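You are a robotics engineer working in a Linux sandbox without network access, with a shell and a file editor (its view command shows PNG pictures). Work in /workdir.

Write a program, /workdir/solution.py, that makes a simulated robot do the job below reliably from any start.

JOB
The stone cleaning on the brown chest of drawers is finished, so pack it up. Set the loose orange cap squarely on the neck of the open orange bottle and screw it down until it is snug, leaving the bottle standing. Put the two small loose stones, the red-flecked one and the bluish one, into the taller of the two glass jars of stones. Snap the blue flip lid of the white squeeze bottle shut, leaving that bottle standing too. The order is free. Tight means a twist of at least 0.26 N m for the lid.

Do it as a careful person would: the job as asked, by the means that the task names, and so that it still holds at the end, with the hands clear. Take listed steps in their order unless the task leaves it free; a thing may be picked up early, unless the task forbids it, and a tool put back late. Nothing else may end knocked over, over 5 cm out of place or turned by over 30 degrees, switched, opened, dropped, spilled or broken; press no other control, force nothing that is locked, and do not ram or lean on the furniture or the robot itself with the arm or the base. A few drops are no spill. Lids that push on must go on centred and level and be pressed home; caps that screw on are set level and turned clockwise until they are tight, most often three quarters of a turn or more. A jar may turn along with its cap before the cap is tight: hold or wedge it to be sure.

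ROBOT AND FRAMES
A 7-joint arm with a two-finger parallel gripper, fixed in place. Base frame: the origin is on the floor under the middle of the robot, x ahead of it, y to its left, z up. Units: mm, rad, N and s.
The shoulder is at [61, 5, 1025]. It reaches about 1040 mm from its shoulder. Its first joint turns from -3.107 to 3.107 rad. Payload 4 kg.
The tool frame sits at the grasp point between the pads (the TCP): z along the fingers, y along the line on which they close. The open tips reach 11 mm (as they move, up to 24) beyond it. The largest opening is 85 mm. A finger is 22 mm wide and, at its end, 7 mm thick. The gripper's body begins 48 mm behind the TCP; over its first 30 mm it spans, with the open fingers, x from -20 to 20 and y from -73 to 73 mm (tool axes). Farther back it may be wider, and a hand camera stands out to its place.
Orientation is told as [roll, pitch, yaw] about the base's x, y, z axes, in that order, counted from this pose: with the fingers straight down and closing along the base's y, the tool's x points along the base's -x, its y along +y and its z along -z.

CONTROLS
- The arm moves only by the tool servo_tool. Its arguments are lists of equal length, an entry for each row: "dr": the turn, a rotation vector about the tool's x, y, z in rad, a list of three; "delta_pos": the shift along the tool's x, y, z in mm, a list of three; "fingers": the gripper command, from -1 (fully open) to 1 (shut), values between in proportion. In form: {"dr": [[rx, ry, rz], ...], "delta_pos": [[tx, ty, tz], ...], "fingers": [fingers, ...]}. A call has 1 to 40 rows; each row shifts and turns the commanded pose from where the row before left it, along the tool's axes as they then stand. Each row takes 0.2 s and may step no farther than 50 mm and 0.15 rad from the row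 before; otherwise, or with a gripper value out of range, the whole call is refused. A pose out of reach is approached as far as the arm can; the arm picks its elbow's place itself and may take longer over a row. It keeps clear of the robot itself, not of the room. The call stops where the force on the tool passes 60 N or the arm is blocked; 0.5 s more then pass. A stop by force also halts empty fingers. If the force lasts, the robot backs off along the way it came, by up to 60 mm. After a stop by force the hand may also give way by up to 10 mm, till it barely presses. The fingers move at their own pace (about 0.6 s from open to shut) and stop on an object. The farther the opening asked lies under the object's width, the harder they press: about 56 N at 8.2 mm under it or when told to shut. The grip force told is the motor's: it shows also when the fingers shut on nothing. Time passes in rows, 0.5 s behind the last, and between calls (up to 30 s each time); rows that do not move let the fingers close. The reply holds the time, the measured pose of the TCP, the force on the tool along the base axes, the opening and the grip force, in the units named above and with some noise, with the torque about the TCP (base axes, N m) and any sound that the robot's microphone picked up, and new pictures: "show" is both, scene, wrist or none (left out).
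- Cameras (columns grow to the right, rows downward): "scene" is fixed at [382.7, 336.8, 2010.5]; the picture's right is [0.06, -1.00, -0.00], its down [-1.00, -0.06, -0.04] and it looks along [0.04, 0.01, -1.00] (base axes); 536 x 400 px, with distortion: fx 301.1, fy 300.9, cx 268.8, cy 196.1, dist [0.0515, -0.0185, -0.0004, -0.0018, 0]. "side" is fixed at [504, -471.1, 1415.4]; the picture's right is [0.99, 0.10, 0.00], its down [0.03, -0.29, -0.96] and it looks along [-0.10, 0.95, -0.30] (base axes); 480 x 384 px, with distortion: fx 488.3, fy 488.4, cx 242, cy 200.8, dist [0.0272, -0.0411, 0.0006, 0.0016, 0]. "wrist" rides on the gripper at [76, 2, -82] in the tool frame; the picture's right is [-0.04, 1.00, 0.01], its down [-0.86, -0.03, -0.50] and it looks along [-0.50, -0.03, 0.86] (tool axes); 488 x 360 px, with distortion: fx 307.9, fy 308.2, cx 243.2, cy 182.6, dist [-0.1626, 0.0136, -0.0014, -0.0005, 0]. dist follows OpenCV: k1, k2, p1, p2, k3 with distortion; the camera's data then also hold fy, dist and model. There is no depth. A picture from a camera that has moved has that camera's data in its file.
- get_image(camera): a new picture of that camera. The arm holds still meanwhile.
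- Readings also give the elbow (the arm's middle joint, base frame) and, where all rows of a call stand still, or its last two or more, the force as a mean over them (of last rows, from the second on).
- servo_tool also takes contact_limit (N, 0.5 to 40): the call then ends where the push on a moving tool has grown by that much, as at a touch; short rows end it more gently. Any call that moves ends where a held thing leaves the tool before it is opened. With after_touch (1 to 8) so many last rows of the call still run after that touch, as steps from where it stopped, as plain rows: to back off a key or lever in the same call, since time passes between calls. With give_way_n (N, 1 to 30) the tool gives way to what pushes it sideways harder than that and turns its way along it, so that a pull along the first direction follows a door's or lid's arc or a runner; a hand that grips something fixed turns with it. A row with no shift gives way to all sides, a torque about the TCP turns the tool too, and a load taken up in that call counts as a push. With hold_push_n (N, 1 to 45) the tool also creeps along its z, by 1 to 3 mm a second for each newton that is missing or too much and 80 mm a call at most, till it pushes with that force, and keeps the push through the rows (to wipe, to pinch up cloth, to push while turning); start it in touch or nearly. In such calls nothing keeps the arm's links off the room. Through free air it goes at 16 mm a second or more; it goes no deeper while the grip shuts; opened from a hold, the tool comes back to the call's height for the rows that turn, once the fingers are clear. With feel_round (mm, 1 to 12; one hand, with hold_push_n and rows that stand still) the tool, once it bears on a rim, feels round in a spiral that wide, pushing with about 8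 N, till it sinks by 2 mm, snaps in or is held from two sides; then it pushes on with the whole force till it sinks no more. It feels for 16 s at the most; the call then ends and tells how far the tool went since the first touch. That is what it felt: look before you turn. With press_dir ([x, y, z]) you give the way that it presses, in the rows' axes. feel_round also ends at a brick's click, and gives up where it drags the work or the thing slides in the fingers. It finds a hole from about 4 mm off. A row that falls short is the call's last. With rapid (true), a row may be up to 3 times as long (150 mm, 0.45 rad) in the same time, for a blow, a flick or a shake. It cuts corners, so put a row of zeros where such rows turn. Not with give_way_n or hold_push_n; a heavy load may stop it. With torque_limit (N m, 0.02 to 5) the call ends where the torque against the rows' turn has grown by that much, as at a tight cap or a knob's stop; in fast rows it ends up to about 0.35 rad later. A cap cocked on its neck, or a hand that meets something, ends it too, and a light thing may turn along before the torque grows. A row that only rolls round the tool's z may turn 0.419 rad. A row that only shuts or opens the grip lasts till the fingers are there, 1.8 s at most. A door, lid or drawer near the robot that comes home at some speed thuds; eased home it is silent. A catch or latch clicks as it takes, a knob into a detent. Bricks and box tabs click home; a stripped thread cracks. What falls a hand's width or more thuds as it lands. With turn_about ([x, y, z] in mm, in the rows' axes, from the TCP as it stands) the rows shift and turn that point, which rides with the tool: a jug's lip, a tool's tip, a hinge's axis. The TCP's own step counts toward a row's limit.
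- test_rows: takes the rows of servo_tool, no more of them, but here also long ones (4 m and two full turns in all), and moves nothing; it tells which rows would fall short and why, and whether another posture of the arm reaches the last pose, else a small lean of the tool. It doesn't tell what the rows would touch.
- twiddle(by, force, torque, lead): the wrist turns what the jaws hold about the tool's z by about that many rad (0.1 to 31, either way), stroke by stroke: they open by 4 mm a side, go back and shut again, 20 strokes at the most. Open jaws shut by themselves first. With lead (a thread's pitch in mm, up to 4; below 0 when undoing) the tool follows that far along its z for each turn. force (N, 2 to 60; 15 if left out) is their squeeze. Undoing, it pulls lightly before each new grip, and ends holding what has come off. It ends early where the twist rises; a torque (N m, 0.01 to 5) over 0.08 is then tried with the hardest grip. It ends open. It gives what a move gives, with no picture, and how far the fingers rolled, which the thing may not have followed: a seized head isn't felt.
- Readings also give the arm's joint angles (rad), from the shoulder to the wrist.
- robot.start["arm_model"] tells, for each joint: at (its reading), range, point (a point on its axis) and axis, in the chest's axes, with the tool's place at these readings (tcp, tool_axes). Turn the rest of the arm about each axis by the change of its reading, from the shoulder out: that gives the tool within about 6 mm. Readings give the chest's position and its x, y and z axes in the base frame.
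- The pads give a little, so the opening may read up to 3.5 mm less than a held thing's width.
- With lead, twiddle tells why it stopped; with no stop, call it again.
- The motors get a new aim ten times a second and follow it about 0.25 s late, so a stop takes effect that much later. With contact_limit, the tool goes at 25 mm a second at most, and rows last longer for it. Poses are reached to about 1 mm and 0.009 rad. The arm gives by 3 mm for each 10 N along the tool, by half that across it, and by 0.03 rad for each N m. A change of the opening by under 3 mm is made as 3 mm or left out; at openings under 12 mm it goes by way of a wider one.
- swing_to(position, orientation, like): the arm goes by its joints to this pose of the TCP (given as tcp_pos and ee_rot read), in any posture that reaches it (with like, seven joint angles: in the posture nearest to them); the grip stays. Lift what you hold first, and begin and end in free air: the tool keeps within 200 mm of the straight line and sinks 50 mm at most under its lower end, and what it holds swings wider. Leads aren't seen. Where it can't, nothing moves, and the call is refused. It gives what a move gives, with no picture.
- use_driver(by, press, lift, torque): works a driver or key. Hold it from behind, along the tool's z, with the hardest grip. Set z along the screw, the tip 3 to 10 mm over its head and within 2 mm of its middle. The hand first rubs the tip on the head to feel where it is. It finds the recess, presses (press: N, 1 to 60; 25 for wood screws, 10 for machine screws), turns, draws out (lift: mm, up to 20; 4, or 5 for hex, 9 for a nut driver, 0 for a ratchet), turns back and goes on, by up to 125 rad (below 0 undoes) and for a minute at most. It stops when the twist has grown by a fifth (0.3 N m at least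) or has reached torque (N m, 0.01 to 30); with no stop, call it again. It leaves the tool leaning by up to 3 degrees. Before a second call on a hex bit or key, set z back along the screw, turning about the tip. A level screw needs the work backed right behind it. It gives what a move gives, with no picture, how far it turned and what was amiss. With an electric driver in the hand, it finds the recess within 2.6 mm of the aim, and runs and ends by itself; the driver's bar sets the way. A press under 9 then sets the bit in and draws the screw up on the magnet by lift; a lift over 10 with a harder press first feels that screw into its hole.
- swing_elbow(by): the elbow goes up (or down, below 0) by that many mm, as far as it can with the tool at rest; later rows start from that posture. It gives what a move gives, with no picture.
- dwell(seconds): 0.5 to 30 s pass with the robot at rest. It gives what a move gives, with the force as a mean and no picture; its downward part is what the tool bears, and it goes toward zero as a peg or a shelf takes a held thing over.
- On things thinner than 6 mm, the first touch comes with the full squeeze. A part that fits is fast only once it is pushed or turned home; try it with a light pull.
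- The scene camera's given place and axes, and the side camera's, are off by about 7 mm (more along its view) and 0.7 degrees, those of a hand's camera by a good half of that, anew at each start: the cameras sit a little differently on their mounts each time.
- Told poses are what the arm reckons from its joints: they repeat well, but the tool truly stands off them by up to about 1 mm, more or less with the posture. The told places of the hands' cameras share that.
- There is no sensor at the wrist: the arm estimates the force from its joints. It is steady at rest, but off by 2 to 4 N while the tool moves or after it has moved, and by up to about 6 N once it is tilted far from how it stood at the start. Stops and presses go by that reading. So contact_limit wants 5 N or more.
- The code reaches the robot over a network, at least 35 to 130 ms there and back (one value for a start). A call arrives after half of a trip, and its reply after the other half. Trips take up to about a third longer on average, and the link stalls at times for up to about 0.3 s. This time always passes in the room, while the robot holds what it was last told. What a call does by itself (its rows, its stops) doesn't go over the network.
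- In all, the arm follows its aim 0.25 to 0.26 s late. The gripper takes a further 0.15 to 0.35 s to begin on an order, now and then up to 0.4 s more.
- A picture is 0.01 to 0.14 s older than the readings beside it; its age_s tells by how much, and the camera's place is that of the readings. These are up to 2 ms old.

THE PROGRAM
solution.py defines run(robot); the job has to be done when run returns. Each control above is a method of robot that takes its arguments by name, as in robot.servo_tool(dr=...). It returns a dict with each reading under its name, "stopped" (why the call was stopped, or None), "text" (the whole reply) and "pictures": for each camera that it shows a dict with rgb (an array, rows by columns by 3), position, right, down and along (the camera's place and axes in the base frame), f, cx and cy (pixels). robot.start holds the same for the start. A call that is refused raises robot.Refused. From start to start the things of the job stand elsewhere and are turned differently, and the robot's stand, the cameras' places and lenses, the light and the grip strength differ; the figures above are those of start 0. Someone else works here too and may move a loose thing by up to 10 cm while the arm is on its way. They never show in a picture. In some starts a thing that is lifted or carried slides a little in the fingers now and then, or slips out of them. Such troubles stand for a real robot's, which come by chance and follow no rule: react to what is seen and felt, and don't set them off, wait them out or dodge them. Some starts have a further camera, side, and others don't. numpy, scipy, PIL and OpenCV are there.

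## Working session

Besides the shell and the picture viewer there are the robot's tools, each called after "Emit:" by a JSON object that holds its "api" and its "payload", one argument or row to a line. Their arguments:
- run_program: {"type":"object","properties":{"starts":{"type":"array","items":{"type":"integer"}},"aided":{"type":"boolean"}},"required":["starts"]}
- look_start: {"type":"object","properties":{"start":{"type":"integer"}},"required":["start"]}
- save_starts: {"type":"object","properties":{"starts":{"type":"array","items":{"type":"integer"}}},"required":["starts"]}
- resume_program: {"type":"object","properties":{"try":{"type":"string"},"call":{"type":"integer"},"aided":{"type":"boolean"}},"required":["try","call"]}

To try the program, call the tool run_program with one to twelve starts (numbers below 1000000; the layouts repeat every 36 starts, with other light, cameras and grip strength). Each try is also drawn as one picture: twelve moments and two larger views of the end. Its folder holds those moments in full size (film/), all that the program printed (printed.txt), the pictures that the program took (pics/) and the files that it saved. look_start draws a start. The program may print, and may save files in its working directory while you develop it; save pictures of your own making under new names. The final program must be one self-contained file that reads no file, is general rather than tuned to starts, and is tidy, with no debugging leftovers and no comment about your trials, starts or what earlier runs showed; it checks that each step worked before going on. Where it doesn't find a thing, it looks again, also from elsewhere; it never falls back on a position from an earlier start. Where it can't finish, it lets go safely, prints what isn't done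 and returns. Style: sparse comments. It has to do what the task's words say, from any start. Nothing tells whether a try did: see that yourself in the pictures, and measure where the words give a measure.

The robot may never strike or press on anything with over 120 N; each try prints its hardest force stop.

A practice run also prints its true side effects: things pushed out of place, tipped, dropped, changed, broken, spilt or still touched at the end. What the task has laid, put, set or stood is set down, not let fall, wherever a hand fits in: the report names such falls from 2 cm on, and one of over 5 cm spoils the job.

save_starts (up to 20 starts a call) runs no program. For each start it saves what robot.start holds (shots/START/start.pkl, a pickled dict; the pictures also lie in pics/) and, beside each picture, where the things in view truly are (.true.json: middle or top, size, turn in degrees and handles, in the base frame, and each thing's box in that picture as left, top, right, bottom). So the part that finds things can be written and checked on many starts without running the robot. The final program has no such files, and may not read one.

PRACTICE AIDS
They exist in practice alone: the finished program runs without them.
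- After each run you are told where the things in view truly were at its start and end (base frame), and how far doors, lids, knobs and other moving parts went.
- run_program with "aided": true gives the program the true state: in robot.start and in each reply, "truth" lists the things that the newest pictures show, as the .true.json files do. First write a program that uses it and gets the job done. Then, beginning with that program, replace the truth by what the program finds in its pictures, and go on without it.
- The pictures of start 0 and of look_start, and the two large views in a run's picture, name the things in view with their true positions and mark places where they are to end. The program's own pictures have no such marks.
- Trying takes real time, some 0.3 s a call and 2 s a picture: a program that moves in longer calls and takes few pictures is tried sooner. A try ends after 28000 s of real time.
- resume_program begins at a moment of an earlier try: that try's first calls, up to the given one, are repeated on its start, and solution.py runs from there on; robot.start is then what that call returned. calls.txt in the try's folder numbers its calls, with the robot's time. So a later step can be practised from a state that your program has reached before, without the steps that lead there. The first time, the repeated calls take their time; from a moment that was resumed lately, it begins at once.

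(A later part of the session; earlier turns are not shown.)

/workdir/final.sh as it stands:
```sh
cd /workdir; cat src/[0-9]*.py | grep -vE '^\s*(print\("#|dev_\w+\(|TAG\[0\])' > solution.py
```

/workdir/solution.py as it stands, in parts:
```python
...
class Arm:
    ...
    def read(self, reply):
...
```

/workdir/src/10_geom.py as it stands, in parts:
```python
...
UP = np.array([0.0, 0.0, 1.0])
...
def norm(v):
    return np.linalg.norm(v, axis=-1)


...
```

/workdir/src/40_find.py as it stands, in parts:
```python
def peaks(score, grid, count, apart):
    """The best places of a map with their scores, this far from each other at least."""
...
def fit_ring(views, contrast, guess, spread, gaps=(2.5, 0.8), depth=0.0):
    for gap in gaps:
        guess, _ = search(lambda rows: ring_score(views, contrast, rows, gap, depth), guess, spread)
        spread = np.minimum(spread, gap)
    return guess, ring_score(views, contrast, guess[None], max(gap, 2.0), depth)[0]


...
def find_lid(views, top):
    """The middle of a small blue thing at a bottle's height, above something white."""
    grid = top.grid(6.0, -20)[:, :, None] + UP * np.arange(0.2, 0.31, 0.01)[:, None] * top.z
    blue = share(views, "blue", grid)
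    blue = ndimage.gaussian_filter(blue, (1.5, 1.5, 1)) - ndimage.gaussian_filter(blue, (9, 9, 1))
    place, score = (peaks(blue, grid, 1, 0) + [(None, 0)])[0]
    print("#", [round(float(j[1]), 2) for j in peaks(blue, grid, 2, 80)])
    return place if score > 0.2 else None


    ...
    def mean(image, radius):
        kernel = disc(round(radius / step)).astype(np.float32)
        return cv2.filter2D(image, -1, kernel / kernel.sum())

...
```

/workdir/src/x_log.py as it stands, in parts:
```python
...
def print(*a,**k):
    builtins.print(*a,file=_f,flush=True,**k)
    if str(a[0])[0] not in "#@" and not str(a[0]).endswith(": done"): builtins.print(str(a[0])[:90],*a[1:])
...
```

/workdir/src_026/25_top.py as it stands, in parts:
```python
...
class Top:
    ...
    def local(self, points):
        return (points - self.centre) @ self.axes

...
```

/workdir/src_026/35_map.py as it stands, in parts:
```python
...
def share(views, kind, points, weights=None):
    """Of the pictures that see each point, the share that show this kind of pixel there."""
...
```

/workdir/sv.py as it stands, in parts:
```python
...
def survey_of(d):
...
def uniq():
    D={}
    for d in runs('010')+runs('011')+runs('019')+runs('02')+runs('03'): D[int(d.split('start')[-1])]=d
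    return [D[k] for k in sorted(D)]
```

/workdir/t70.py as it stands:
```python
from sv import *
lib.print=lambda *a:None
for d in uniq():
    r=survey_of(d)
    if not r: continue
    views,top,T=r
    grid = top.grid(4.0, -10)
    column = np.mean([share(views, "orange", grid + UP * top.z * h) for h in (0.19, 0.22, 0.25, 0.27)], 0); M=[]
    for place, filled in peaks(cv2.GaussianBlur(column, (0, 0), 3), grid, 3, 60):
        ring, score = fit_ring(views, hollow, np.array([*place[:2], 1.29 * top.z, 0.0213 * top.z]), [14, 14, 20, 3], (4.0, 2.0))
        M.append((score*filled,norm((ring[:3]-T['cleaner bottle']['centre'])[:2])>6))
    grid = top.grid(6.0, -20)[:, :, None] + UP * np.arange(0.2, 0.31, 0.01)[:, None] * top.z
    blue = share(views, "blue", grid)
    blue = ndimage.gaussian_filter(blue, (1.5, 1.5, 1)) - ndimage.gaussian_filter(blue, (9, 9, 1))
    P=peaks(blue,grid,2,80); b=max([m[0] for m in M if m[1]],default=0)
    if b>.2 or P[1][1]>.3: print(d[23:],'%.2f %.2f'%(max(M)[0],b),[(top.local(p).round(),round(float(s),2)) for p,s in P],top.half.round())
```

```bash
cd /workdir && sed -n 380,710p src/60_job.py
```

```text
    def pack_stone(self, name):
        arm = self.arm
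        if len(self.scene.jars) < 2:
            raise Trouble("the two jars were not found")
        self.pick_stone(name)
        jar = self.scene.jars[0]
        way = self.plan_drop(jar, self.load.foot)
        self.carry_to(way)
        if not shows_stack(self.snap(), jar):
            self.doubt(JAR, jar)
        self.approach(way[:0:-1])
        arm.move(moved(way[:1], 14 * way[0][1][:, 2]), step=2, contact_limit=5)
        print("# rim", arm.position[2] - way[0][0][2], arm.width)
        if not arm.stopped or arm.holding and arm.position[2] > way[0][0][2] + 20:
            raise Trouble("the hand did not feel the jar's rim at the expected depth")
        arm.shift(-2.5 * arm.axes[:, 2])
        self.let_go(arm.width + 6)
        self.withdraw()
        arm.grip(0)
        if arm.holding:
            raise Trouble("it stayed between the fingers")
        dev_jar(self, name)

    # ------------------------------------------------------------ the cap

    def plan_turns(self, room, mouth, pitch, foot):
        """The pose that seats the cap at the start of the longest free clockwise stroke, and that stroke."""
        arm, body, yaws = self.arm, hand_points(60), -around(48)
        poses = [(mouth[:3] - 2 * UP - tool_axes(yaw, pitch) @ foot, tool_axes(yaw, pitch)) for yaw in yaws]
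        good = [arm.reaches(*pose, 0.03) and arm.reaches(pose[0] + UP * 36, pose[1])
                and room.clearance([pose], body) >= 12 for pose in poses]
        runs = [(good[i:] + good[:i] + [False]).index(False) for i in range(48)]
        return poses[np.argmax(runs)], (max(runs) - 1) * 2 * np.pi / 48

    def pick_cap(self, room, mouth):
        """Take the cap with a lean of the tool that also lets it turn on the bottle."""
        width, height = 2 * mouth[3] + 6.5, 1.45 * mouth[3]
        strokes = {pitch: self.plan_turns(room, mouth, pitch, foot_in_hand(tool_axes(0, pitch), width, 6))[1]
                   for pitch in np.arange(-12, 17) * 0.05}
        grasps = combinations(around(144), [pitch for pitch in strokes if strokes[pitch] > 0.7], [0], [0], [6])
        if not len(grasps):
            raise Trouble("the hand has no room at the bottle")

        def locate(pictures, place):
            guess = [*place[:2], self.top.z + height - 1, width / 2]
            ring, score = fit_ring(pictures, more_orange, guess, [9, 9, 0, 2], depth=height - 2)
            print("# cap", ring - guess, score)
            if score < 0.45:
                raise Trouble("it is not where it was seen")
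            if pictures is not views and near(ring, place, 5):
                ring, _ = fit_ring(views + 2 * pictures, more_orange, guess, [5, 5, 6, 2], depth=height - 2)
            return at_height(ring, self.top.z)

        views, place = self.look_at(CAP)
        costs = np.array([22 * abs(pitch) + 4 / strokes[pitch] for pitch in grasps[:, 1]])
        self.pick(CAP, locate(views, place), width, grasps, costs, locate)

    def follow_cap(self):
        """Look whether the level cap has slid along the fingers, and keep its foot up to date."""
        arm, view = self.arm, self.snap()
        view.usable[:] = True
        slides, height = np.arange(-12, 24, 0.25), 0.61 * arm.width
        feet = self.load.foot - np.outer(slides, UP)
        rings = np.insert(arm.position + feet @ arm.axes.T + UP * (height - 1), 3, arm.width / 2 - 0.5, 1)
        best = np.argmax(sum(ring_score([view], warm_edge, rings, gap, height - 2) for gap in (1, 2))
                         - 0.005 * np.abs(slides))
        print("# slid", slides[best])
        if abs(slides[best]) > 2.5:
            self.load = self.load._replace(foot=feet[best])

    def sees_mouth(self, mouth):
        """From just above, look past the held cap whether the mouth is at this place."""
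        arm, hover = self.arm, self.arm.aim
        rim = mouth[:3] + heading(around(20)) * mouth[3]
        for aside in (0, 20, 40, 60):
            self.approach(moved([hover], -aside * unit(hover[1][:, 0] * [1, 1, 0])))
            view = self.snap()
            if view.sees(rim).mean() > 0.7:
                break
        ring, score = fit_ring([view], hollow, mouth, [8, 8, 0, 0])
        print("# mouth close", aside, (ring - mouth)[:2], score)
        arm.aim = arm.pose
        self.approach([hover])
        return score > 0.35 and norm(ring - mouth) < 3.5

    def seat_cap(self, mouth, axes):
        """Dab the cap down ever farther from the aim until it slides over the neck."""
        arm, rim = self.arm, mouth[2] + 15
        offsets = combinations(range(-4, 5), range(-4, 5)) @ heading(bearing(axes[:, 0]) + around(6)[:2]) * 1.1
        for offset in sorted(offsets, key=lambda offset: norm(offset) + 0.3 * abs(offset @ axes[:, 1]))[:29]:
            on_rim = [(at_height(mouth, rim) + offset - axes @ self.load.foot, axes)]
            arm.move(moved(on_rim, 6 * UP), step=5, contact_limit=9)
            arm.move(moved(on_rim, -33 * UP), step=2, contact_limit=6)
            self.check_load()
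            sunk = on_rim[0][0][2] - arm.position[2]
            if arm.stopped and sunk > 9:
                print("# seat", offset[:2], sunk, rim - mouth[2])
                return
            if sunk > 3:  # the cap has slid along the fingers
                self.load = self.load._replace(foot=self.load.foot + UP * sunk / axes[2, 2])
            else:
                rim -= sunk
            if not arm.stopped:
                break
            arm.shift(4 * UP)
            arm.settle()
        raise Trouble("the cap did not go over the neck")

    def snap_bottle(self, screwer):
        """A picture of the bottle; a hand that leans far has to let go and draw back, or the cap hides it."""
        arm, load = self.arm, self.load
        if load.pitch < 0.52:
            return self.snap()
        screwer.ease()
        screwer.release()
        self.load, low = None, arm.aim
        arm.shift(-80 * low[1][:, 2])
        view = self.snap()
        self.approach([low])
        screwer.grip()
        self.load = load
        return view

    def tighten(self, screwer, mouth, yaw):
        """Run the cap down until the bottle turns along, then wrench it; the twist reached, or None."""
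        def bottle_turn(guess):
            yaws = yaw - guess + np.arange(-0.7, 0.7, 0.02)
            dev_lag(guess)
            return yaw - bottle_yaw([self.snap_bottle(screwer)], self.top, at_height(screwer.cap(), mouth[2]), yaws)

        turn, twists = 0.0, []
        while turn < (0.26 if screwer.total > screwer.THREAD else 0.5):
            if screwer.total > 2 * screwer.THREAD or screwer.twist(0.3, 10) < 0.05:
                return None
            turn = bottle_turn(turn)
        screwer.total -= turn
        for _ in range(18):
            if turn > -0.2:
                screwer.turn_bottle_back(turn + 0.4)
                turn = bottle_turn(-0.4)
            before, twist = turn, screwer.wrench()
            turn = bottle_turn(before + 0.2)
            if twist is not None and turn > before + 0.25:
                twists.append(twist)
            elif twist is not None:
                twists.clear()
                screwer.total += 0.4 - (turn - before)
            if len(twists) >= 3 and max(twists[1:]) > 1.4 * TIGHT or len(twists) >= 7:
                break
        self.scene.mouth[:2], self.scene.yaw = screwer.cap()[:2], yaw - turn
        print("# lags", *LAGS, round(np.degrees(turn)), screwer.total)
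        return max(twists) if twists and screwer.total > 0.6 * screwer.THREAD else None

    def screw_cap(self):
        arm, top = self.arm, self.top
        if self.scene.mouth is None:
            raise Trouble("the orange bottle was not found")
        views = self.circle(self.scene.mouth[:3], 200)
        self.calibrate(views)
        mouth, score = fit_ring(views, hollow, self.scene.mouth, [5, 5, 12, 2])
        print("# mouth", score); dev_err(BOTTLE, mouth)
        if score < 0.45:
            raise Trouble("the bottle's open mouth was not found")
        yaw = bottle_yaw(views, top, mouth, np.arange(-0.2, 3.4, 0.02))
        room = self.scene.room(BOTTLE)
        self.pick_cap(room, mouth)
        load = self.load._replace(opening=round(arm.width) + 15)
        seated, stroke = self.plan_turns(room, mouth, load.pitch, load.foot)
        way = self.rising(seated, UP, 36, room, load.opening)
        if stroke < 0.65 or not way:
            raise Trouble("the hand has no room at the bottle")
        self.carry_to(way)
        self.approach(way[:2:-1])
        self.follow_cap()
        if not self.sees_mouth(mouth):
            self.doubt(BOTTLE, mouth)
        self.seat_cap(mouth, seated[1])
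        arm.grip(load.opening)  # it settles squarely on the neck
        arm.shift(arm.axes @ (self.load.foot - load.foot))
        arm.grip(0, rest=2)
        self.load = load
        self.check_load()
        dev_bottle(self)
        screwer = Screwer(arm, load.foot, stroke, top.z)
        twist = self.tighten(screwer, mouth, yaw)
        for _ in range(0 if twist else int(min(screwer.total, screwer.THREAD) / 0.3) + 3):
            screwer.twist(-0.3, 25)
        low = arm.pose
        self.way_out = self.rising(low, UP, 36, room, load.opening) or moved([low], 36 * UP)
        if not twist:
            place = np.r_[screwer.cap()[:2], mouth[2:]]
            screwer.ease(rise=32)
            if self.sees_mouth(place):
                raise Trouble("the cap did not take the thread")
            arm.move([low], step=3)
        screwer.release()
        self.let_go(load.opening)
        self.withdraw()
        dev_bottle(self)
        if not twist or twist < TIGHT:
            raise Trouble("the cap is on, but may not be tight")

    # ------------------------------------------------------------ the flip lid

    def plan_flap(self, lid):
        arm, room, body = self.arm, self.scene.room(LID), hand_points(0)
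        plans = []
        for lean, side, yaw in itertools.product(np.arange(0, 1.25, 0.15), around(16), around(12)):
            axes = rot(heading(side) * lean) @ tool_axes(yaw + lid[4])
            if (lean == 0 and side) or not arm.reaches(lid[:3] + UP * 15 - 24 * axes[:, 2], axes):
                continue
            places, leverage = flap_push(lid, axes)
            if arm.reaches(np.array(places), axes, 0.02).all():
                merit = min(leverage, 18) - 10 * lean - abs(arm.posture(places[0], axes)[6]) - abs(np.sin(2 * yaw))
                plans.append((merit, [(place, axes) for place in places]))
        for need in (14, 5):
            for _, path in sorted(plans, key=lambda plan: -plan[0]):
                if room.clearance(path, body) >= need:
                    ways = [self.rising(pose, -pose[1][:, 2], 40, room, 0) for pose in (path[0], path[-1])]
                    if all(ways) and room.clearance(ways[0] + ways[1], body) >= need:
                        print("# flap", path[0][1][2, 2], need)
                        return path, *ways
        raise Trouble("the hand has no room at the flip lid")

    def measure_lid(self):
        if self.scene.lid is None:
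            raise Trouble("the blue lid was not found")
        guess, spread = [*(self.scene.lid + 9 * UP), 19, 0, 1.4], [14, 14, 14, 3, np.pi, 1.4]
        if self.hinge is not None:  # a flap that is down hides which side its hinge is on
            guess[4], spread[4] = self.hinge, 0.05
        views = self.circle(self.scene.lid, 230)
        lid, score = fit_lid(views, fit_lid(views, guess, spread)[0], np.minimum(spread, [5, 5, 14, 2, 0.3, 0.3]))
        lid[5] = wrap(lid[5] - 1.4) + 1.4
        print("# lid", lid, score)
        if score < 0.45:
            raise Trouble("the blue lid is not where it was seen")
        return lid

    def shut_lid(self):
        arm, lid = self.arm, self.measure_lid()
        path, way_in, way_out = self.plan_flap(lid)
        self.travel(way_in[-1])
        seen, score = fit_lid([self.snap()], lid, [10, 10, 0, 0, 0, 0])
        print("# lid close", (seen - lid)[:2], score)
        if score < 0.2 or norm(seen - lid) > 5:
            raise Trouble("the blue lid is no longer where it was seen")
        arm.grip(0)
        self.way_out = way_in
        self.approach(way_in[::-1])
        self.hinge, arm.heard = lid[4], ""
        arm.move(path, step=3, contact_limit=9)
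        if norm(arm.position - path[-1][0]) > 8:
            raise Trouble("the flap did not fold down")
        self.way_out = way_out
        arm.shift(-16 * UP, step=1.5, contact_limit=6)
        rest = arm.pose
        if "click" not in arm.heard:
            arm.bear_down(52, 8)
        print("# press", arm.position - rest[0], arm.aim[0] - rest[0], arm.force, arm.heard)
        if "click" not in arm.heard and 24 < arm.force[2] < 48:
            arm.shift(arm.thrust(52))
            print("# thrust", arm.position - rest[0], arm.force, arm.heard, arm.stopped)
        arm.move([rest], step=8)
        self.withdraw()
        dev_lid(self)
        if "click" not in arm.heard:
            raise Trouble("the lid did not click")

    # ------------------------------------------------------------ the whole job

    def recover(self):
        """After a trouble, bring the hand into free air and set down what it holds."""
        arm = self.arm
        for _ in range(4):
            try:
                arm.settle()
                if not arm.holding:
                    self.load = None
                if not self.way_out and self.room.clearance([arm.pose], hand_points(round(arm.width))) < 20:
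                    self.way_out = self.rising(arm.pose, UP, 5, self.room, round(arm.width)) or []
                self.withdraw()
                if self.load:
                    self.survey()
                    self.put_down()
                return
            except (Trouble, self.robot.Refused) as trouble:
                print("while backing off:", trouble)
        if self.load:
            above = arm.aim
            arm.shift((self.top.z - arm.position[2]) * UP, step=5, contact_limit=5)
            self.let_go(self.load.opening)
            arm.move([above], contact_limit=9)
        raise Trouble("the hand does not get free")

    def attempt(self, name, step):
        """Try a step a few times, looking anew after each failure; the hand ends empty."""
        for _ in range(3):
            try:
                if self.scene is None:
                    self.survey()
                self.arm.grip(OPEN)
                step()
                self.done.append(name)
                return
            except (Trouble, self.robot.Refused) as trouble:
                print(f"{name}: {trouble}")
                self.recover()
                self.scene = None

    def work(self):
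        self.survey(self.get_ready())
        steps = {CAP: self.screw_cap, RED_STONE: lambda: self.pack_stone(RED_STONE),
                 BLUE_STONE: lambda: self.pack_stone(BLUE_STONE), LID: self.shut_lid}
        for name in 2 * list(steps):
            TAG[0] = name
            if name not in self.done:
                self.attempt(name, steps[name])


def run(robot):
    job = Job(robot)
    try:
        job.work()
    except (Trouble, robot.Refused) as trouble:
        print("gave up:", trouble)
    for name in (CAP, RED_STONE, BLUE_STONE, LID):
        print(f"{name}: {'done' if name in job.done else 'NOT done'}")
```

```bash
cd /workdir && cat sv.py && time python3 t70.py
```

```text
from lib import *
import lib,io,contextlib
def survey_of(d):
    f='/workdir/cache/SV'+d.split('/')[-1]
    if not os.path.exists(f):
        arm,V,S,T=loadc(d)
        if 'tall jar' not in T: pickle.dump(None,open(f,'wb')); return None
        z0=T['tall jar']['foot_top_z'][0]; top=rough_top(S[0],arm.shoulder)
        top=Top(S[0].on_level(S[0].project(top.grid(10.).reshape(-1,3)),z0),z0,arm.shoulder)
        sv=[v for v in V[1:] if v.tag in ('','first','survey')]
        T=sv[-1].T
        for v in sv: v.T=None
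        raw=pickle.dumps(sv)
        for v in sv: classify(v,top)
        top=exact_top(sv,top,arm.shoulder)
        pickle.dump((pickle.loads(raw),top,T),open(f,'wb'))
    r=pickle.load(open(f,'rb'))
    if r:
        for v in r[0]: classify(v,r[1])
    return r
def uniq():
    D={}
    for d in runs('010')+runs('011')+runs('019')+runs('02')+runs('03'): D[int(d.split('start')[-1])]=d
    return [D[k] for k in sorted(D)]
0 0.57 0.26 [(array([201., -39., 194.]), 0.77), (array([285., -45., 169.]), 0.26)] [533. 215.]
2 0.87 0.26 [(array([204., -36., 205.]), 0.78), (array([360.,  60., 171.]), 0.18)] [542. 218.]
3 0.71 0.37 [(array([170., -30., 174.]), 0.76), (array([-442.,   36.,  196.]), 0.17)] [462. 188.]
4 0.58 0.27 [(array([183., -38., 216.]), 0.8), (array([261., -20., 172.]), 0.24)] [515. 220.]
5 0.69 0.22 [(array([185., -37., 175.]), 0.78), (array([-463.,   41.,  190.]), 0.21)] [483. 195.]
6 0.66 0.33 [(array([188., -36., 206.]), 0.79), (array([-460.,  132.,  229.]), 0.3)] [480. 194.]
12 0.60 0.32 [(array([185., -37., 199.]), 0.78), (array([269., -43., 153.]), 0.21)] [483. 195.]
14 0.65 0.27 [(array([186., -32., 193.]), 0.78), (array([270., -26., 171.]), 0.14)] [470. 190.]
15 0.76 0.19 [(array([207., -39., 201.]), 0.79), (array([111., 201., 236.]), 0.4)] [545. 221.]
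17 0.63 0.26 [(array([188., -32., 193.]), 0.77), (array([272., -32., 170.]), 0.21)] [486. 196.]
19 0.71 0.06 [(array([208., -38., 193.]), 0.76), (array([-224.,  190.,  168.]), 0.51)] [526. 214.]
40 0.46 0.39 [(array([210., -38., 207.]), 0.8), (array([294., -38., 172.]), 0.18)] [542. 220.]
42 0.60 0.06 [(array([184., -36., 206.]), 0.77), (array([292., -18., 153.]), 0.34)] [478. 194.]
50 0.70 0.28 [(array([202., -32., 193.]), 0.73), (array([316., -50., 148.]), 0.56)] [454. 190.]
3600 0.62 0.24 [(array([206., -38., 194.]), 0.77), (array([290., -44., 169.]), 0.32)] [534. 214.]
900017 0.61 0.25 [(array([188., -32., 193.]), 0.77), (array([-466.,  130.,  224.]), 0.48)] [486. 196.]
real	3m15.425s
user	3m10.456s
sys	0m0.813s
```

```bash
cd /workdir && cat src/10_geom.py src/20_arm.py src/25_top.py src/27_room.py src/30_calib.py src/35_map.py
```

```text
"""Cap the orange bottle, put the two loose stones into the tall jar and snap the flip lid shut."""
import collections
import functools
import itertools

import cv2
import numpy as np
from scipy import ndimage, optimize
from scipy.spatial.transform import Rotation

UP = np.array([0.0, 0.0, 1.0])
DOWN = np.diag([-1.0, 1.0, -1.0])
OPEN = 85.0
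MAST = np.array([-68.0, 177.0])  # the post on the robot's own base
TIGHT = 0.26  # N m
JAR_HEIGHTS = 4.13, 3.45  # of the tall and the short jar, in radii
RED_STONE, BLUE_STONE, CAP = "red-flecked stone", "bluish stone", "orange cap"
JAR, BOTTLE, LID = "tall jar", "orange bottle", "flip lid"


class Trouble(Exception):
    """A step did not work; it may be tried again."""


# ---------------------------------------------------------------- geometry

def norm(v):
    return np.linalg.norm(v, axis=-1)


def unit(v):
    v = np.asarray(v, float)
    return v / np.maximum(norm(v), 1e-9)[..., None]


def rot(vector):
    return cv2.Rodrigues(np.asarray(vector, float))[0]


def rotvec(matrix):
    return Rotation.from_matrix(matrix).as_rotvec()


def wrap(angle):
    return (angle + np.pi) % (2 * np.pi) - np.pi


def heading(angle):
    return np.stack([np.cos(angle), np.sin(angle), np.zeros_like(angle)], -1)


def bearing(v):
    return np.arctan2(v[..., 1], v[..., 0])


def around(count):
    return np.arange(count) * 2 * np.pi / count


def combinations(*ranges):
    return np.stack(np.meshgrid(*ranges), -1).reshape(-1, len(ranges))


def near(points, place, radius):
    return norm(points[..., :2] - place[:2]) < radius


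def at_height(point, z):
    return np.array([point[0], point[1], z], float)


def tool_axes(yaw, pitch=0.0, roll=0.0):
    """Fingers down, the hand camera towards `yaw`; a positive pitch swings the tips that way."""
    angles = np.stack(np.broadcast_arrays(yaw + np.pi, pitch + np.pi, roll), -1)
    return Rotation.from_euler("ZYX", angles).as_matrix()


def tip_reach(width):
    """How far the finger tips lie beyond the TCP at this opening."""
    return np.sqrt(57.5 ** 2 - (width / 2 - 5.7) ** 2) - 33.2


def finger_boxes(width):
    tip, y = tip_reach(width), width / 2
    boxes = [((-11, 11), (y, y + 7.5), (tip - 38, tip)),
             ((-19.5, 19.5), (y, y + 16), (tip - 58, tip - 38)),
             ((-14, 14), (y, y + 31), (tip - 70, tip - 50)),
             ((-19.5, 19.5), (0.3 * y, y + 14), (-75, tip - 56)),
             ((-14, 14), (y, 52 + 0.5 * y), (-70, tip - 72)),
             ((-14, 14), (0, 62 + 0.25 * y), (-95, tip - 88))]
    return boxes + [(xs, (-ys[1], -ys[0]), zs) for xs, ys, zs in boxes]


def box_points(box, step):
    axes = [np.linspace(lo, hi, int(np.ceil((hi - lo) / step)) + 1) for lo, hi in box]
    grid = np.stack(np.meshgrid(*axes, indexing="ij"), -1)
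    shell = np.ones(grid.shape[:3], bool)
    shell[1:-1, 1:-1, 1:-1] = False
    return grid[shell]


@functools.cache
def hand_points(width):
    """Points on the surface of the fingers, the hand's fittings and the wrist, in the tool frame."""
    fittings = [((62, 103), (-21, 21), (-112, -70)), ((40, 62), (-15, 15), (-122, -95)),
                ((-57, -38), (-21, 21), (-120, -76)), ((40, 82), (-46, 46), (-162, -133))]
    tube = [heading(around(14)) * (39 if z > -250 else 48) + UP * z for z in range(-85, -370, -25)]
    return np.vstack([box_points(b, 22) for b in finger_boxes(width) + fittings] + tube)


class View:
    """A picture with its camera; the columns of `axes` are right, down and along."""

    def __init__(self, picture):
        self.rgb = np.ascontiguousarray(picture["rgb"], np.uint8)
        self.told_eye = np.array(picture["position"], float)
        self.told_axes = Rotation.from_matrix(
            np.column_stack([picture["right"], picture["down"], picture["along"]])).as_matrix()
        self.eye, self.axes = self.told_eye, self.told_axes
        self.focal = np.array([picture["f"], picture.get("fy", picture["f"])], float)
        self.centre = np.array([picture["cx"], picture["cy"]], float)
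        self.dist = np.array(picture.get("dist", np.zeros(5)), float)
        self.size = np.array(self.rgb.shape[1::-1])
        self.usable = np.ones(self.rgb.shape[:2], bool)

    def correct(self, mount):
        self.eye = self.told_eye + self.told_axes @ mount[:3]
        self.axes = self.told_axes @ rot(mount[3:])

    def distort(self, x, y):
        k1, k2, p1, p2, k3 = self.dist
        r2 = np.minimum(x * x + y * y, 3.0)
        gain = 1 + r2 * (k1 + r2 * (k2 + r2 * k3))
        return (x * gain + 2 * p1 * x * y + p2 * (r2 + 2 * x * x),
                y * gain + 2 * p2 * x * y + p1 * (r2 + 2 * y * y))

    def project(self, points):
        local = (np.asarray(points) - self.eye) @ self.axes
        depth = np.maximum(local[..., 2], 1e-3)
        x, y = local[..., 0] / depth, local[..., 1] / depth
        pixels = np.stack(self.distort(x, y), -1) * self.focal + self.centre
        return np.where((x * x + y * y < 1.9)[..., None], pixels, -1e3)

    def rays(self, pixels):
        """Directions of these pixels in the camera's own axes."""
        seen = (np.asarray(pixels, float) - self.centre) / self.focal
        flat = seen.copy()
        for _ in range(25):
            flat = np.clip(flat + seen - np.stack(self.distort(flat[..., 0], flat[..., 1]), -1), -2, 2)
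        return unit(np.concatenate([flat, np.ones_like(flat[..., :1])], -1))

    def on_level(self, pixels, z):
        rays = self.rays(pixels) @ self.axes.T
        return self.eye + rays * ((z - self.eye[2]) / np.minimum(rays[..., 2:], -1e-3))

    def sample(self, image, points):
        """The image's values where these points show; 0 outside of it."""
        pixels = self.project(points).astype(np.float32)
        grid = pixels.reshape(-1, pixels.shape[-2] if pixels.ndim > 1 else 1, 2)
        values = cv2.remap(np.asarray(image, np.float32), grid, None, cv2.INTER_LINEAR)
        return values.reshape(pixels.shape[:-1] + image.shape[2:])

    def sees(self, points):
        return self.sample(self.usable, points) > 0.99

    def cover(self, points):
        """Mask of the convex outline of these points."""
        mask = np.zeros(self.rgb.shape[:2], np.uint8)
        pixels = self.project(points)
        pixels = pixels[pixels[:, 0] > -999]
        if len(pixels):
            cv2.fillConvexPoly(mask, cv2.convexHull(np.round(pixels).astype(np.int32)), 1)
        return mask > 0

    def mask_fingers(self, position, axes, width):
        for box in finger_boxes(width):
            grown = [(lo - 5, hi + 5) for lo, hi in box]
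            self.usable &= ~self.cover(position + box_points(grown, 10) @ axes.T)


# ---------------------------------------------------------------- the arm

class Arm:
    """Readings, the commanded pose, and a simple elbow-up model of the joints."""

    LOWEST = np.array([-2.2, 0.05, -1, 0.3, -2.0, 0.3, -3.0])
    HIGHEST = np.array([1.5, 2.0, 1, 2.47, 2.0, 1.97, 3.0])

    def __init__(self, robot):
        self.robot = robot
        model = robot.start["arm_model"]
        points = np.array(model["point"])
        self.shoulder = at_height(points[0], points[1][2]) + robot.start["chest position"]
        self.upper, self.fore = norm(points[3] - points[1]), norm(points[5] - points[3])
        self.hand = norm(np.array(model["tcp"]) - points[5])
        self.heard = ""
        self.read(robot.start)
        self.aim = self.pose
        self.opening = min(self.width, OPEN)
        camera = View(robot.start["pictures"]["wrist"])
        self.camera_at = (camera.eye - self.position) @ self.axes
        self.camera_axes = self.axes.T @ camera.axes

    def read(self, reply):
        self.reply = reply
        self.position = np.array(reply["tcp_pos"], float)
        self.axes = Rotation.from_euler("xyz", reply["ee_rot"]).as_matrix() @ DOWN
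        self.pose = self.position, self.axes
        self.force = np.array(reply.get("mean force", reply["ft_force"]), float)
        self.moment = np.array(reply["moment"], float)
        self.width = float(reply["grip_width"])
        self.holding = self.width > 8 and reply["gripper_force"] > 5
        self.joints = np.array(reply["joint angles"], float)
        self.stopped = reply["stopped"]
        self.fell_short = "out of reach" in reply["text"]
        self.heard += str(reply.get("heard") or "")

    def moment_about(self, point):
        return self.moment + np.cross(self.position - point, self.force) / 1000

    def posture(self, position, axes):
        """The joint angles for one pose or many."""
        wrist = position - self.hand * axes[..., 2] - self.shoulder
        a, b = self.upper, self.fore
        span = np.clip(norm(wrist), a - b + 1, a + b - 0.01)
        elbow = np.pi - np.arccos((a * a + b * b - span * span) / (2 * a * b))
        lift = np.arccos(unit(wrist)[..., 2]) - np.arccos((a * a + span * span - b * b) / (2 * a * span))
        out, slope = heading(bearing(wrist)), np.asarray(lift + elbow)[..., None]
        fore, side = out * np.sin(slope) + UP * np.cos(slope), np.cross(UP, out)
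        m = np.stack([np.cross(side, fore), side, fore], -2) @ axes
        return np.stack([bearing(wrist), lift, 0 * lift, elbow, -np.arctan2(m[..., 1, 2], m[..., 0, 2]),
                         np.arccos(np.clip(m[..., 2, 2], -1, 1)), np.arctan2(m[..., 2, 1], m[..., 2, 0])], -1)

    def pose_of(self, q):
        upper = rot(UP * q[0]) @ rot([0, q[1], 0])
        fore = upper @ rot([0, q[3], 0])
        axes = fore @ rot(-UP * q[4]) @ rot([0, q[5], 0]) @ rot(UP * (np.pi - q[6]))
        return self.shoulder + self.upper * upper[:, 2] + self.fore * fore[:, 2] + self.hand * axes[:, 2], axes

    def reaches(self, position, axes, spare=0.0):
        q = self.posture(position, axes)
        return np.all((q > self.LOWEST + spare) & (q < self.HIGHEST - spare), -1)

    def eased(self, position, axes):
        """This pose, with the tool leant just as far as it takes to reach it; or None."""
        leans = np.outer(np.arange(0, 1.2, 0.03), [1, -1]).reshape(-1, 1)
        leant = Rotation.from_rotvec(leans * unit(np.cross(position - self.shoulder, UP))).as_matrix() @ axes
        good = np.flatnonzero(self.reaches(position, leant))
        return (position, leant[good[0]]) if len(good) else None

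    def move(self, poses, step=40.0, turn=0.14, opening=None, rest=0, **options):
        """Go through these poses in straight legs; tell whether the last one was reached."""
        if opening is not None:
            self.opening = float(np.clip(opening, 0, OPEN))
        shifts, turns = [], []
        position, axes = self.aim
        for target, target_axes in poses:
            swing = rotvec(axes.T @ target_axes)
            count = int(np.ceil(max(norm(target - position) / step, norm(swing) / turn, 1e-6)))
            for i in range(count):
                shifts.append(((target - position) @ axes @ rot(swing * i / count) / count).tolist())
                turns.append((swing / count).tolist())
            position, axes = target, target_axes
        shifts += [[0.0] * 3] * rest
        turns += [[0.0] * 3] * rest
        for i in range(0, len(shifts), 40):
            fingers = [1 - 2 * self.opening / OPEN] * len(shifts[i:i + 40])
            self.read(self.robot.servo_tool(dr=turns[i:i + 40], delta_pos=shifts[i:i + 40],
                                            fingers=fingers, **options))
            if self.stopped or self.fell_short:
                self.aim = self.pose
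                return False
        self.aim = position, axes
        return True

    def shift(self, offset, **options):
        return self.move([(self.aim[0] + offset, self.aim[1])], **options)

    def grip(self, opening, rest=1):
        self.move([], opening=opening, rest=rest)

    def settle(self):
        """In free air: take the measured pose as the commanded one."""
        self.move([], rest=1)
        self.aim = self.pose

    def bear_down(self, force, sink=np.inf):
        """From a touch, push down with this force without drifting aside.

        It ends early at a click, where the hand has sunk by `sink`, or where the arm would count as blocked."""
        start, self.heard = self.position + 24 * self.axes[:, 2], ""
        for _ in range(24):
            lack = min(force - self.force[2], 2 * (31 + self.aim[0][2] - self.position[2]))
            drift = self.position + 24 * self.axes[:, 2] - start
            if abs(lack) < 2 or drift[2] < -sink:
                break
            if not self.shift(-at_height(drift, np.clip(0.45 * lack, -9, 4)), step=3) or "click" in self.heard:
                break

    def thrust(self, force):
        """The shift that raises the present push to this force; a stretched arm gives too much to keep it up."""
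        return (self.aim[0] - self.position) * (force / max(self.force[2], force / 2.1) - 1)

    def swing(self, position, axes):
        """Go by the joints into the elbow-up posture; tell whether the arm found a way."""
        try:
            self.read(self.robot.swing_to(position=position.tolist(), like=self.posture(position, axes).tolist(),
                                          orientation=Rotation.from_matrix(axes @ DOWN).as_euler("xyz").tolist()))
        except self.robot.Refused:
            return False
        self.aim = self.pose if self.stopped else (position, axes)
        return not self.stopped

    def camera_poses(self, eyes, target, yaws, nod):
        """The tool's poses that have the camera at `eyes` see `target` by `nod` above the picture's middle."""
        along = unit(target - eyes)
        right = unit(np.cross(along, heading(yaws)))
        axes = np.stack([right, np.cross(along, right), along], -1) @ rot([-nod, 0, 0]) @ self.camera_axes.T
        return eyes - axes @ self.camera_at, axes


# ---------------------------------------------------------------- the chest's top

def disc(radius):
    return cv2.getStructuringElement(cv2.MORPH_ELLIPSE, (2 * radius + 1,) * 2)


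def morph(mask, operation, radius):
    return cv2.morphologyEx(mask.astype(np.uint8), operation, disc(radius)) > 0


def largest(mask, weights=None, share=1.0):
    """The biggest patch of a mask, and any others that have this share of its size."""
    labels, count = ndimage.label(mask)
    if not count:
        return mask
    sizes = ndimage.sum(mask if weights is None else weights, labels, range(1, count + 1))
    return np.isin(labels, 1 + np.flatnonzero(sizes >= share * sizes.max()))


def log_colour(rgb, blur=0.7):
    """Per pixel: redness log(R/G), blueness log(B/G) and log brightness."""
    r, g, b = np.log(cv2.GaussianBlur(rgb.astype(np.float32), (0, 0), blur) + 6).transpose(2, 0, 1)
    return np.dstack([r - g, b - g, (r + g) / 2])


class Top:
    """The chest's top: a level rectangle whose second axis points to the wall behind it."""

    def __init__(self, points, z, shoulder):
        (x, y), size, angle = cv2.minAreaRect(points[:, :2].astype(np.float32))
        self.z = z
        self.centre = np.array([x, y, z])
        back = heading(np.radians(angle) + (np.pi / 2 if size[0] > size[1] else 0))
        self.back = back if back @ (self.centre - shoulder) > 0 else -back
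        self.along = np.cross(self.back, UP)
        self.axes = np.column_stack([self.along, self.back, UP])
        self.half = np.array([max(size), min(size)]) / 2

    def rise_to(self, z):
        self.z = self.centre[2] = z

    def point(self, local):
        return self.centre + np.asarray(local, float) @ self.axes.T

    def local(self, points):
        return (points - self.centre) @ self.axes

    def grid(self, step, margin=0.0):
        x, y = (np.arange(-half, half, s) for half, s in zip(self.half + margin, np.broadcast_to(step, 2)))
        return self.point(np.stack(np.meshgrid(x, y, [0.0], indexing="ij"), -1)[:, :, 0])

    def holds(self, points, margin=0.0):
        return np.all(np.abs(self.local(points)[..., :2]) < self.half - margin, -1)


def rough_top(scene, shoulder):
    """The big brown patch in the overhead picture, put at a common furniture height."""
    rows, columns = np.indices(scene.rgb.shape[:2])
    central = np.exp(-((columns - scene.centre[0]) ** 2 + (rows - scene.centre[1]) ** 2) / (2 * 130.0 ** 2))
    colour = log_colour(scene.rgb, 1.5)
    warmth = 3 * colour[..., 0] - colour[..., 1]
    wood = morph(warmth > 0.5 * np.percentile(warmth[central > 0.7], 80), cv2.MORPH_OPEN, 2)
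    wood = ndimage.binary_fill_holes(morph(wood, cv2.MORPH_CLOSE, 3))
    wood = largest(morph(wood, cv2.MORPH_OPEN, 8), central, 0.25)
    if wood.sum() < 3000:
        raise Trouble("the chest of drawers is not in view")
    z = 800.0
    return Top(scene.on_level(np.argwhere(wood)[::5, ::-1], z), z, shoulder)


class Room:
    """Distances to the robot's mast, to the two walls of the chest's corner and to whatever stands on it."""

    CELL = 4.0

    def __init__(self, top, heights):
        """`heights` gives, for points of the top, how high above them things reach."""
        self.top = top
        self.low = np.array([-top.half[0] - 220, -top.half[1] - 220, -30.0])
        high = np.array([top.half[0] + 40, top.half[1] + 40, 500.0])
        x, y, z = (np.arange(lo, hi, self.CELL) for lo, hi in zip(self.low, high))
        local = np.stack(np.meshgrid(x, y, [0.0], indexing="ij"), -1)[:, :, 0]
        grid = top.point(local)
        level = heights(grid)
        level = np.where(level > 0, level, -25.0)
        level[np.any(local[..., :2] > top.half + 10, -1) | near(grid, MAST, 40)] = np.inf
        self.distance = (ndimage.distance_transform_edt(z > level[..., None]).astype(np.float32) - 0.5) * self.CELL

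    def gaps(self, positions, axes, body):
        """The body's least distance from anything, for each of these poses."""
        turns = self.top.axes.T @ axes / self.CELL
        starts = (self.top.local(positions) - self.low) / self.CELL
        parts = ((turns[i:i + 500] @ body.T + starts[i:i + 500, :, None]).swapaxes(0, 1)
                 for i in range(0, max(len(starts), 1), 500))
        return np.concatenate([ndimage.map_coordinates(self.distance, cells, order=1, mode="nearest").min(1)
                               for cells in parts])

    def clearance(self, poses, body):
        return self.gaps(*map(np.array, zip(*poses)), body).min()


def ceiling(top, points):
    """How high anything on the chest may reach: the picture at the wall is taller than the rest."""
    return np.where(top.local(points)[..., 1] > top.half[1] - 110, 0.41, 0.35) * top.z * top.holds(points, -30)


# ---------------------------------------------------------------- the hand camera's true place

class Calibration:
    """Finds how the hand camera really sits, from features that its pictures share."""

    SPREAD = np.array([3.5, 3.5, 6.0, 0.006, 0.006, 0.006])

    def __init__(self):
        self.mount = np.zeros(6)
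        self.views, self.features, self.pairs = [], [], []
        self.sift = cv2.SIFT_create(900, contrastThreshold=0.012, edgeThreshold=8, enable_precise_upscale=True)

    def add(self, view):
        grey = cv2.cvtColor(view.rgb, cv2.COLOR_RGB2GRAY)
        keys, codes = self.sift.detectAndCompute(grey, morph(view.usable, cv2.MORPH_ERODE, 4).astype(np.uint8))
        if len(keys) < 10:
            return
        rays = view.rays([key.pt for key in keys])
        for other, (other_rays, other_codes) in zip(self.views, self.features):
            if norm(other.eye - view.eye) < 25:
                continue
            matches = np.array([(a.queryIdx, a.trainIdx) for a, b in cv2.BFMatcher().knnMatch(codes, other_codes, 2)
                                if a.distance < 0.8 * b.distance], int).reshape(-1, 2)
            a, b = rays[matches[:, 0]], other_rays[matches[:, 1]]
            good = np.abs(self.misses(view, other, a, b)) < 9
            if good.sum() >= 6:
                self.pairs.append((view, other, a[good], b[good]))
        self.views.append(view)
        self.features.append((rays, codes))

    @staticmethod
    def misses(first, second, a, b):
        """By about how many pixels matched rays pass each other."""
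        base = unit(second.eye - first.eye)
        a, b = np.cross(a @ first.axes.T, base), np.cross(b @ second.axes.T, base)
        return first.focal[0] * (np.cross(a, b) @ base) / np.sqrt(norm(a) ** 2 + norm(b) ** 2 + 1e-6)

    def solve(self):
        def residuals(scaled):
            for view in self.views:
                view.correct(scaled * self.SPREAD)
            parts = [(self.misses(*pair), min(1, 40 / len(pair[2]))) for pair in self.pairs]
            return np.concatenate([np.sign(e) * np.sqrt(w * np.log1p((e / soft) ** 2)) for e, w in parts] + [scaled])

        scaled = self.mount / self.SPREAD
        for soft in (2.0, 0.5):
            scaled = optimize.least_squares(residuals, scaled, ftol=1e-5, max_nfev=25).x
        self.mount = scaled * self.SPREAD
        for view in self.views:
            view.correct(self.mount)


def top_height(views, top):
    """The level at which the wood grain of all pictures falls into one."""
    grains = []
    for view in views:
        colour = log_colour(view.rgb, 0.8)
        grain = colour[..., 2] - cv2.GaussianBlur(colour[..., 2], (0, 0), 3)
        grain /= np.sqrt(cv2.GaussianBlur(grain ** 2, (0, 0), 5)) + 0.005
        grains.append(grain * (view.usable & (colour[..., 0] > 0.12)))
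    grid = top.grid((9.0, 2.5))

    def agreement(z):
        stack = np.array([view.sample(grain, grid + UP * (z - top.z)) for view, grain in zip(views, grains)])
        return np.sum(stack.sum(0) ** 2) - np.sum(stack ** 2)

    z = max(top.z + np.arange(-150, 150, 4.0), key=agreement)
    return max(z + np.arange(-4, 4, 0.25), key=agreement)


# ---------------------------------------------------------------- what stands on the chest

def classify(view, top):
    """Sort a picture's pixels by how their colour differs from the wood's."""
    colour = log_colour(view.rgb)
    grid = top.grid(6.0, -20)
    samples = view.sample(colour, grid)[view.sees(grid)]
    samples = samples[(samples[:, 0] > 0.15) & (samples[:, 1] < 0.03) & (samples[:, 1] > -0.55)]
    view.tint = colour - np.median(samples if len(samples) > 50 else colour.reshape(-1, 3), 0)
    red, blue, light = cv2.GaussianBlur(view.tint, (0, 0), 0.7).transpose(2, 0, 1)
    view.pale = 0.82 * blue - 0.57 * red
    pink = 0.57 * blue + 0.82 * red
    view.pink = np.where(view.rgb[..., 0] > 240, np.maximum(pink, 0), pink)
    odd = (view.pale < -0.13) | (view.pale > 0.21) | (np.abs(view.pink) > 0.06)
    wood = (~odd & view.usable).astype(np.float32)
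    lighter, bluer = (c - cv2.blur(c * wood, (81, 81)) / (cv2.blur(wood, (81, 81)) + 1e-3) for c in (light, blue))
    odd |= lighter > 0.3
    view.bare = ~morph(morph(odd, cv2.MORPH_OPEN, 1), cv2.MORPH_CLOSE, 2) & view.usable
    view.orange = 0.5 * np.clip(light, 0, 0.5) - blue > 0.33
    view.warm = odd & (view.pale < 0.05) & (blue < 0.1)
    view.stony = (~view.bare | (bluer > 0.08)) & (view.tint[..., 1] > 0)
    view.blue = blue > 0.55
    view.grey = (view.pale > 0.24) & (np.abs(pink + 0.08) < 0.17) & ~view.blue
    whitish = (view.pale > np.where(odd, 0.06, 0.17)) & (view.pale < 0.52)
    view.plush = morph(whitish | (pink > 0.2) & (blue > 0.1) & (blue < 0.45), cv2.MORPH_CLOSE, 3)


def share(views, kind, points, weights=None):
    """Of the pictures that see each point, the share that show this kind of pixel there."""
    hits, seen = 0.0, 1e-6
    for view in views:
        values = view.sample(np.dstack([getattr(view, kind) * view.usable, view.usable]), points)
        weight = 1.0 if weights is None else weights(view, points)
        hits, seen = hits + weight * values[..., 0], seen + weight * values[..., 1]
    return hits / (np.maximum(seen, min(3, len(views))) if weights is None else seen)


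def steepness(view, points):
    return np.exp(-(norm((points - view.eye)[..., :2]) / (view.eye - points)[..., 2] / 0.45) ** 2) + 1e-3


def exact_top(views, top, shoulder):
    grid = top.grid(4.0, (150, 100))
    wood = morph(share(views, "bare", grid) > 0.5, cv2.MORPH_OPEN, 4)
    return Top(grid[wood & largest(morph(wood, cv2.MORPH_CLOSE, 6), share=0.3)], top.z, shoulder)
```

```bash
cd /workdir && cat > t71.py <<'E'
from sv import *
lib.print=lambda *a:None
for d in uniq():
    n=int(d.split('start')[-1])
    if n not in (0,3,4,6,12,15,19,40,42,50,3600,900017): continue
    r=survey_of(d)
    if not r: continue
    views,top,T=r
    grid = top.grid(4.0, -10)
    column = np.mean([share(views, "orange", grid + UP * top.z * h) for h in (0.19, 0.22, 0.25, 0.27)], 0); M=[]
    for place, filled in peaks(cv2.GaussianBlur(column, (0, 0), 3), grid, 3, 60):
        ring, score = fit_ring(views, hollow, np.array([*place[:2], 1.29 * top.z, 0.0213 * top.z]), [14, 14, 20, 3], (4.0, 2.0))
        M.append('%.2f*%.2f@%.0f'%(score,filled,norm((ring[:3]-T['cleaner bottle']['centre'])[:2])))
    grid = top.grid(6.0, -20)[:, :, None] + UP * np.arange(0.15, 0.31, 0.01)[:, None] * top.z
    blue = share(views, "blue", grid)
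    blue = ndimage.gaussian_filter(blue, (1.5, 1.5, 1)) - ndimage.gaussian_filter(blue, (9, 9, 1))
    blue = blue[...,6:]-np.maximum(blue[...,:-6],0)
    P=peaks(blue,grid[:,:,6:],2,80)
    print(n,M,[(top.local(p).round(),round(p[2]/top.z-1,2),round(float(s),2)) for p,s in P],flush=True)
E
python3 t71.py
```

```text
0 ['0.71*0.80@1', '0.58*0.45@268', '0.50*0.39@222'] [(array([201., -39., 186.]), np.float64(0.22), 0.7), (array([-513.,  135.,  253.]), np.float64(0.3), 0.18)]
3 ['0.82*0.86@0', '0.71*0.52@348', '0.82*0.35@0'] [(array([170., -36., 174.]), np.float64(0.23), 0.69), (array([-442.,   36.,  174.]), np.float64(0.23), 0.14)]
4 ['0.73*0.79@2', '0.73*0.73@2', '0.55*0.49@126'] [(array([177., -38., 198.]), np.float64(0.23), 0.45), (array([261., -32., 181.]), np.float64(0.21), 0.17)]
6 ['0.81*0.82@1', '0.81*0.60@1', '0.61*0.54@306'] [(array([182., -36., 198.]), np.float64(0.26), 0.7), (array([-460.,  126.,  229.]), np.float64(0.3), 0.27)]
12 ['0.72*0.84@1', '0.63*0.51@380', '0.29*0.39@380'] [(array([185., -31., 191.]), np.float64(0.25), 0.67), (array([ 95.,  -7., 160.]), np.float64(0.21), 0.07)]
15 ['0.90*0.84@2', '0.31*0.63@28', '0.51*0.35@18'] [(array([207., -39., 192.]), np.float64(0.22), 0.58), (array([375., 129., 262.]), np.float64(0.3), 0.33)]
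19 ['0.85*0.83@1', '0.85*0.56@1', '0.24*0.27@86'] [(array([202., -32., 185.]), np.float64(0.22), 0.64), (array([298., 160., 202.]), np.float64(0.24), 0.36)]
40 ['0.59*0.79@1', '0.60*0.66@15', '0.48*0.31@106'] [(array([210., -38., 190.]), np.float64(0.22), 0.47), (array([294., -44., 181.]), np.float64(0.21), 0.12)]
42 ['0.76*0.78@1', '0.76*0.28@1', '0.20*0.28@76'] [(array([178., -36., 206.]), np.float64(0.27), 0.7), (array([286., -18., 160.]), np.float64(0.21), 0.25)]
50 ['0.82*0.85@0', '0.61*0.47@310', '0.22*0.33@338'] [(array([196., -32., 193.]), np.float64(0.26), 0.72), (array([-434.,  130.,  208.]), np.float64(0.28), 0.32)]
3600 ['0.77*0.80@0', '0.77*0.62@0', '0.51*0.47@277'] [(array([200., -38., 194.]), np.float64(0.23), 0.72), (array([284., -38., 177.]), np.float64(0.21), 0.14)]
900017 ['0.75*0.82@2', '0.53*0.48@13', '0.25*0.26@90'] [(array([188., -32., 186.]), np.float64(0.24), 0.67), (array([-466.,  130.,  216.]), np.float64(0.28), 0.35)]
```

```bash
cd /workdir && python3 - <<'E'
import re
p='src/40_find.py'; s=open(p).read()
s=s.replace('"""The middle of a small blue thing at a bottle\'s height, above something white."""','"""The middle of a small blue thing at a bottle\'s height."""')
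s=s.replace('np.arange(0.2, 0.31, 0.01)[:, None] * top.z','np.arange(0.21, 0.305, 0.01)[:, None] * top.z')
open(p,'w').write(s)
E
sh final.sh && python3 -m py_compile solution.py && python3 unused.py; awk 'length>120' solution.py | wc -l; wc -l solution.py; grep -n "print(\|dev_\|TAG\|LAGS" solution.py
```

```text
undefined set()
0
1674 solution.py
1635:                print("while backing off:", trouble)
1654:                print(f"{name}: {trouble}")
1672:        print("gave up:", trouble)
1674:        print(f"{name}: {'done' if name in job.done else 'NOT done'}")
```

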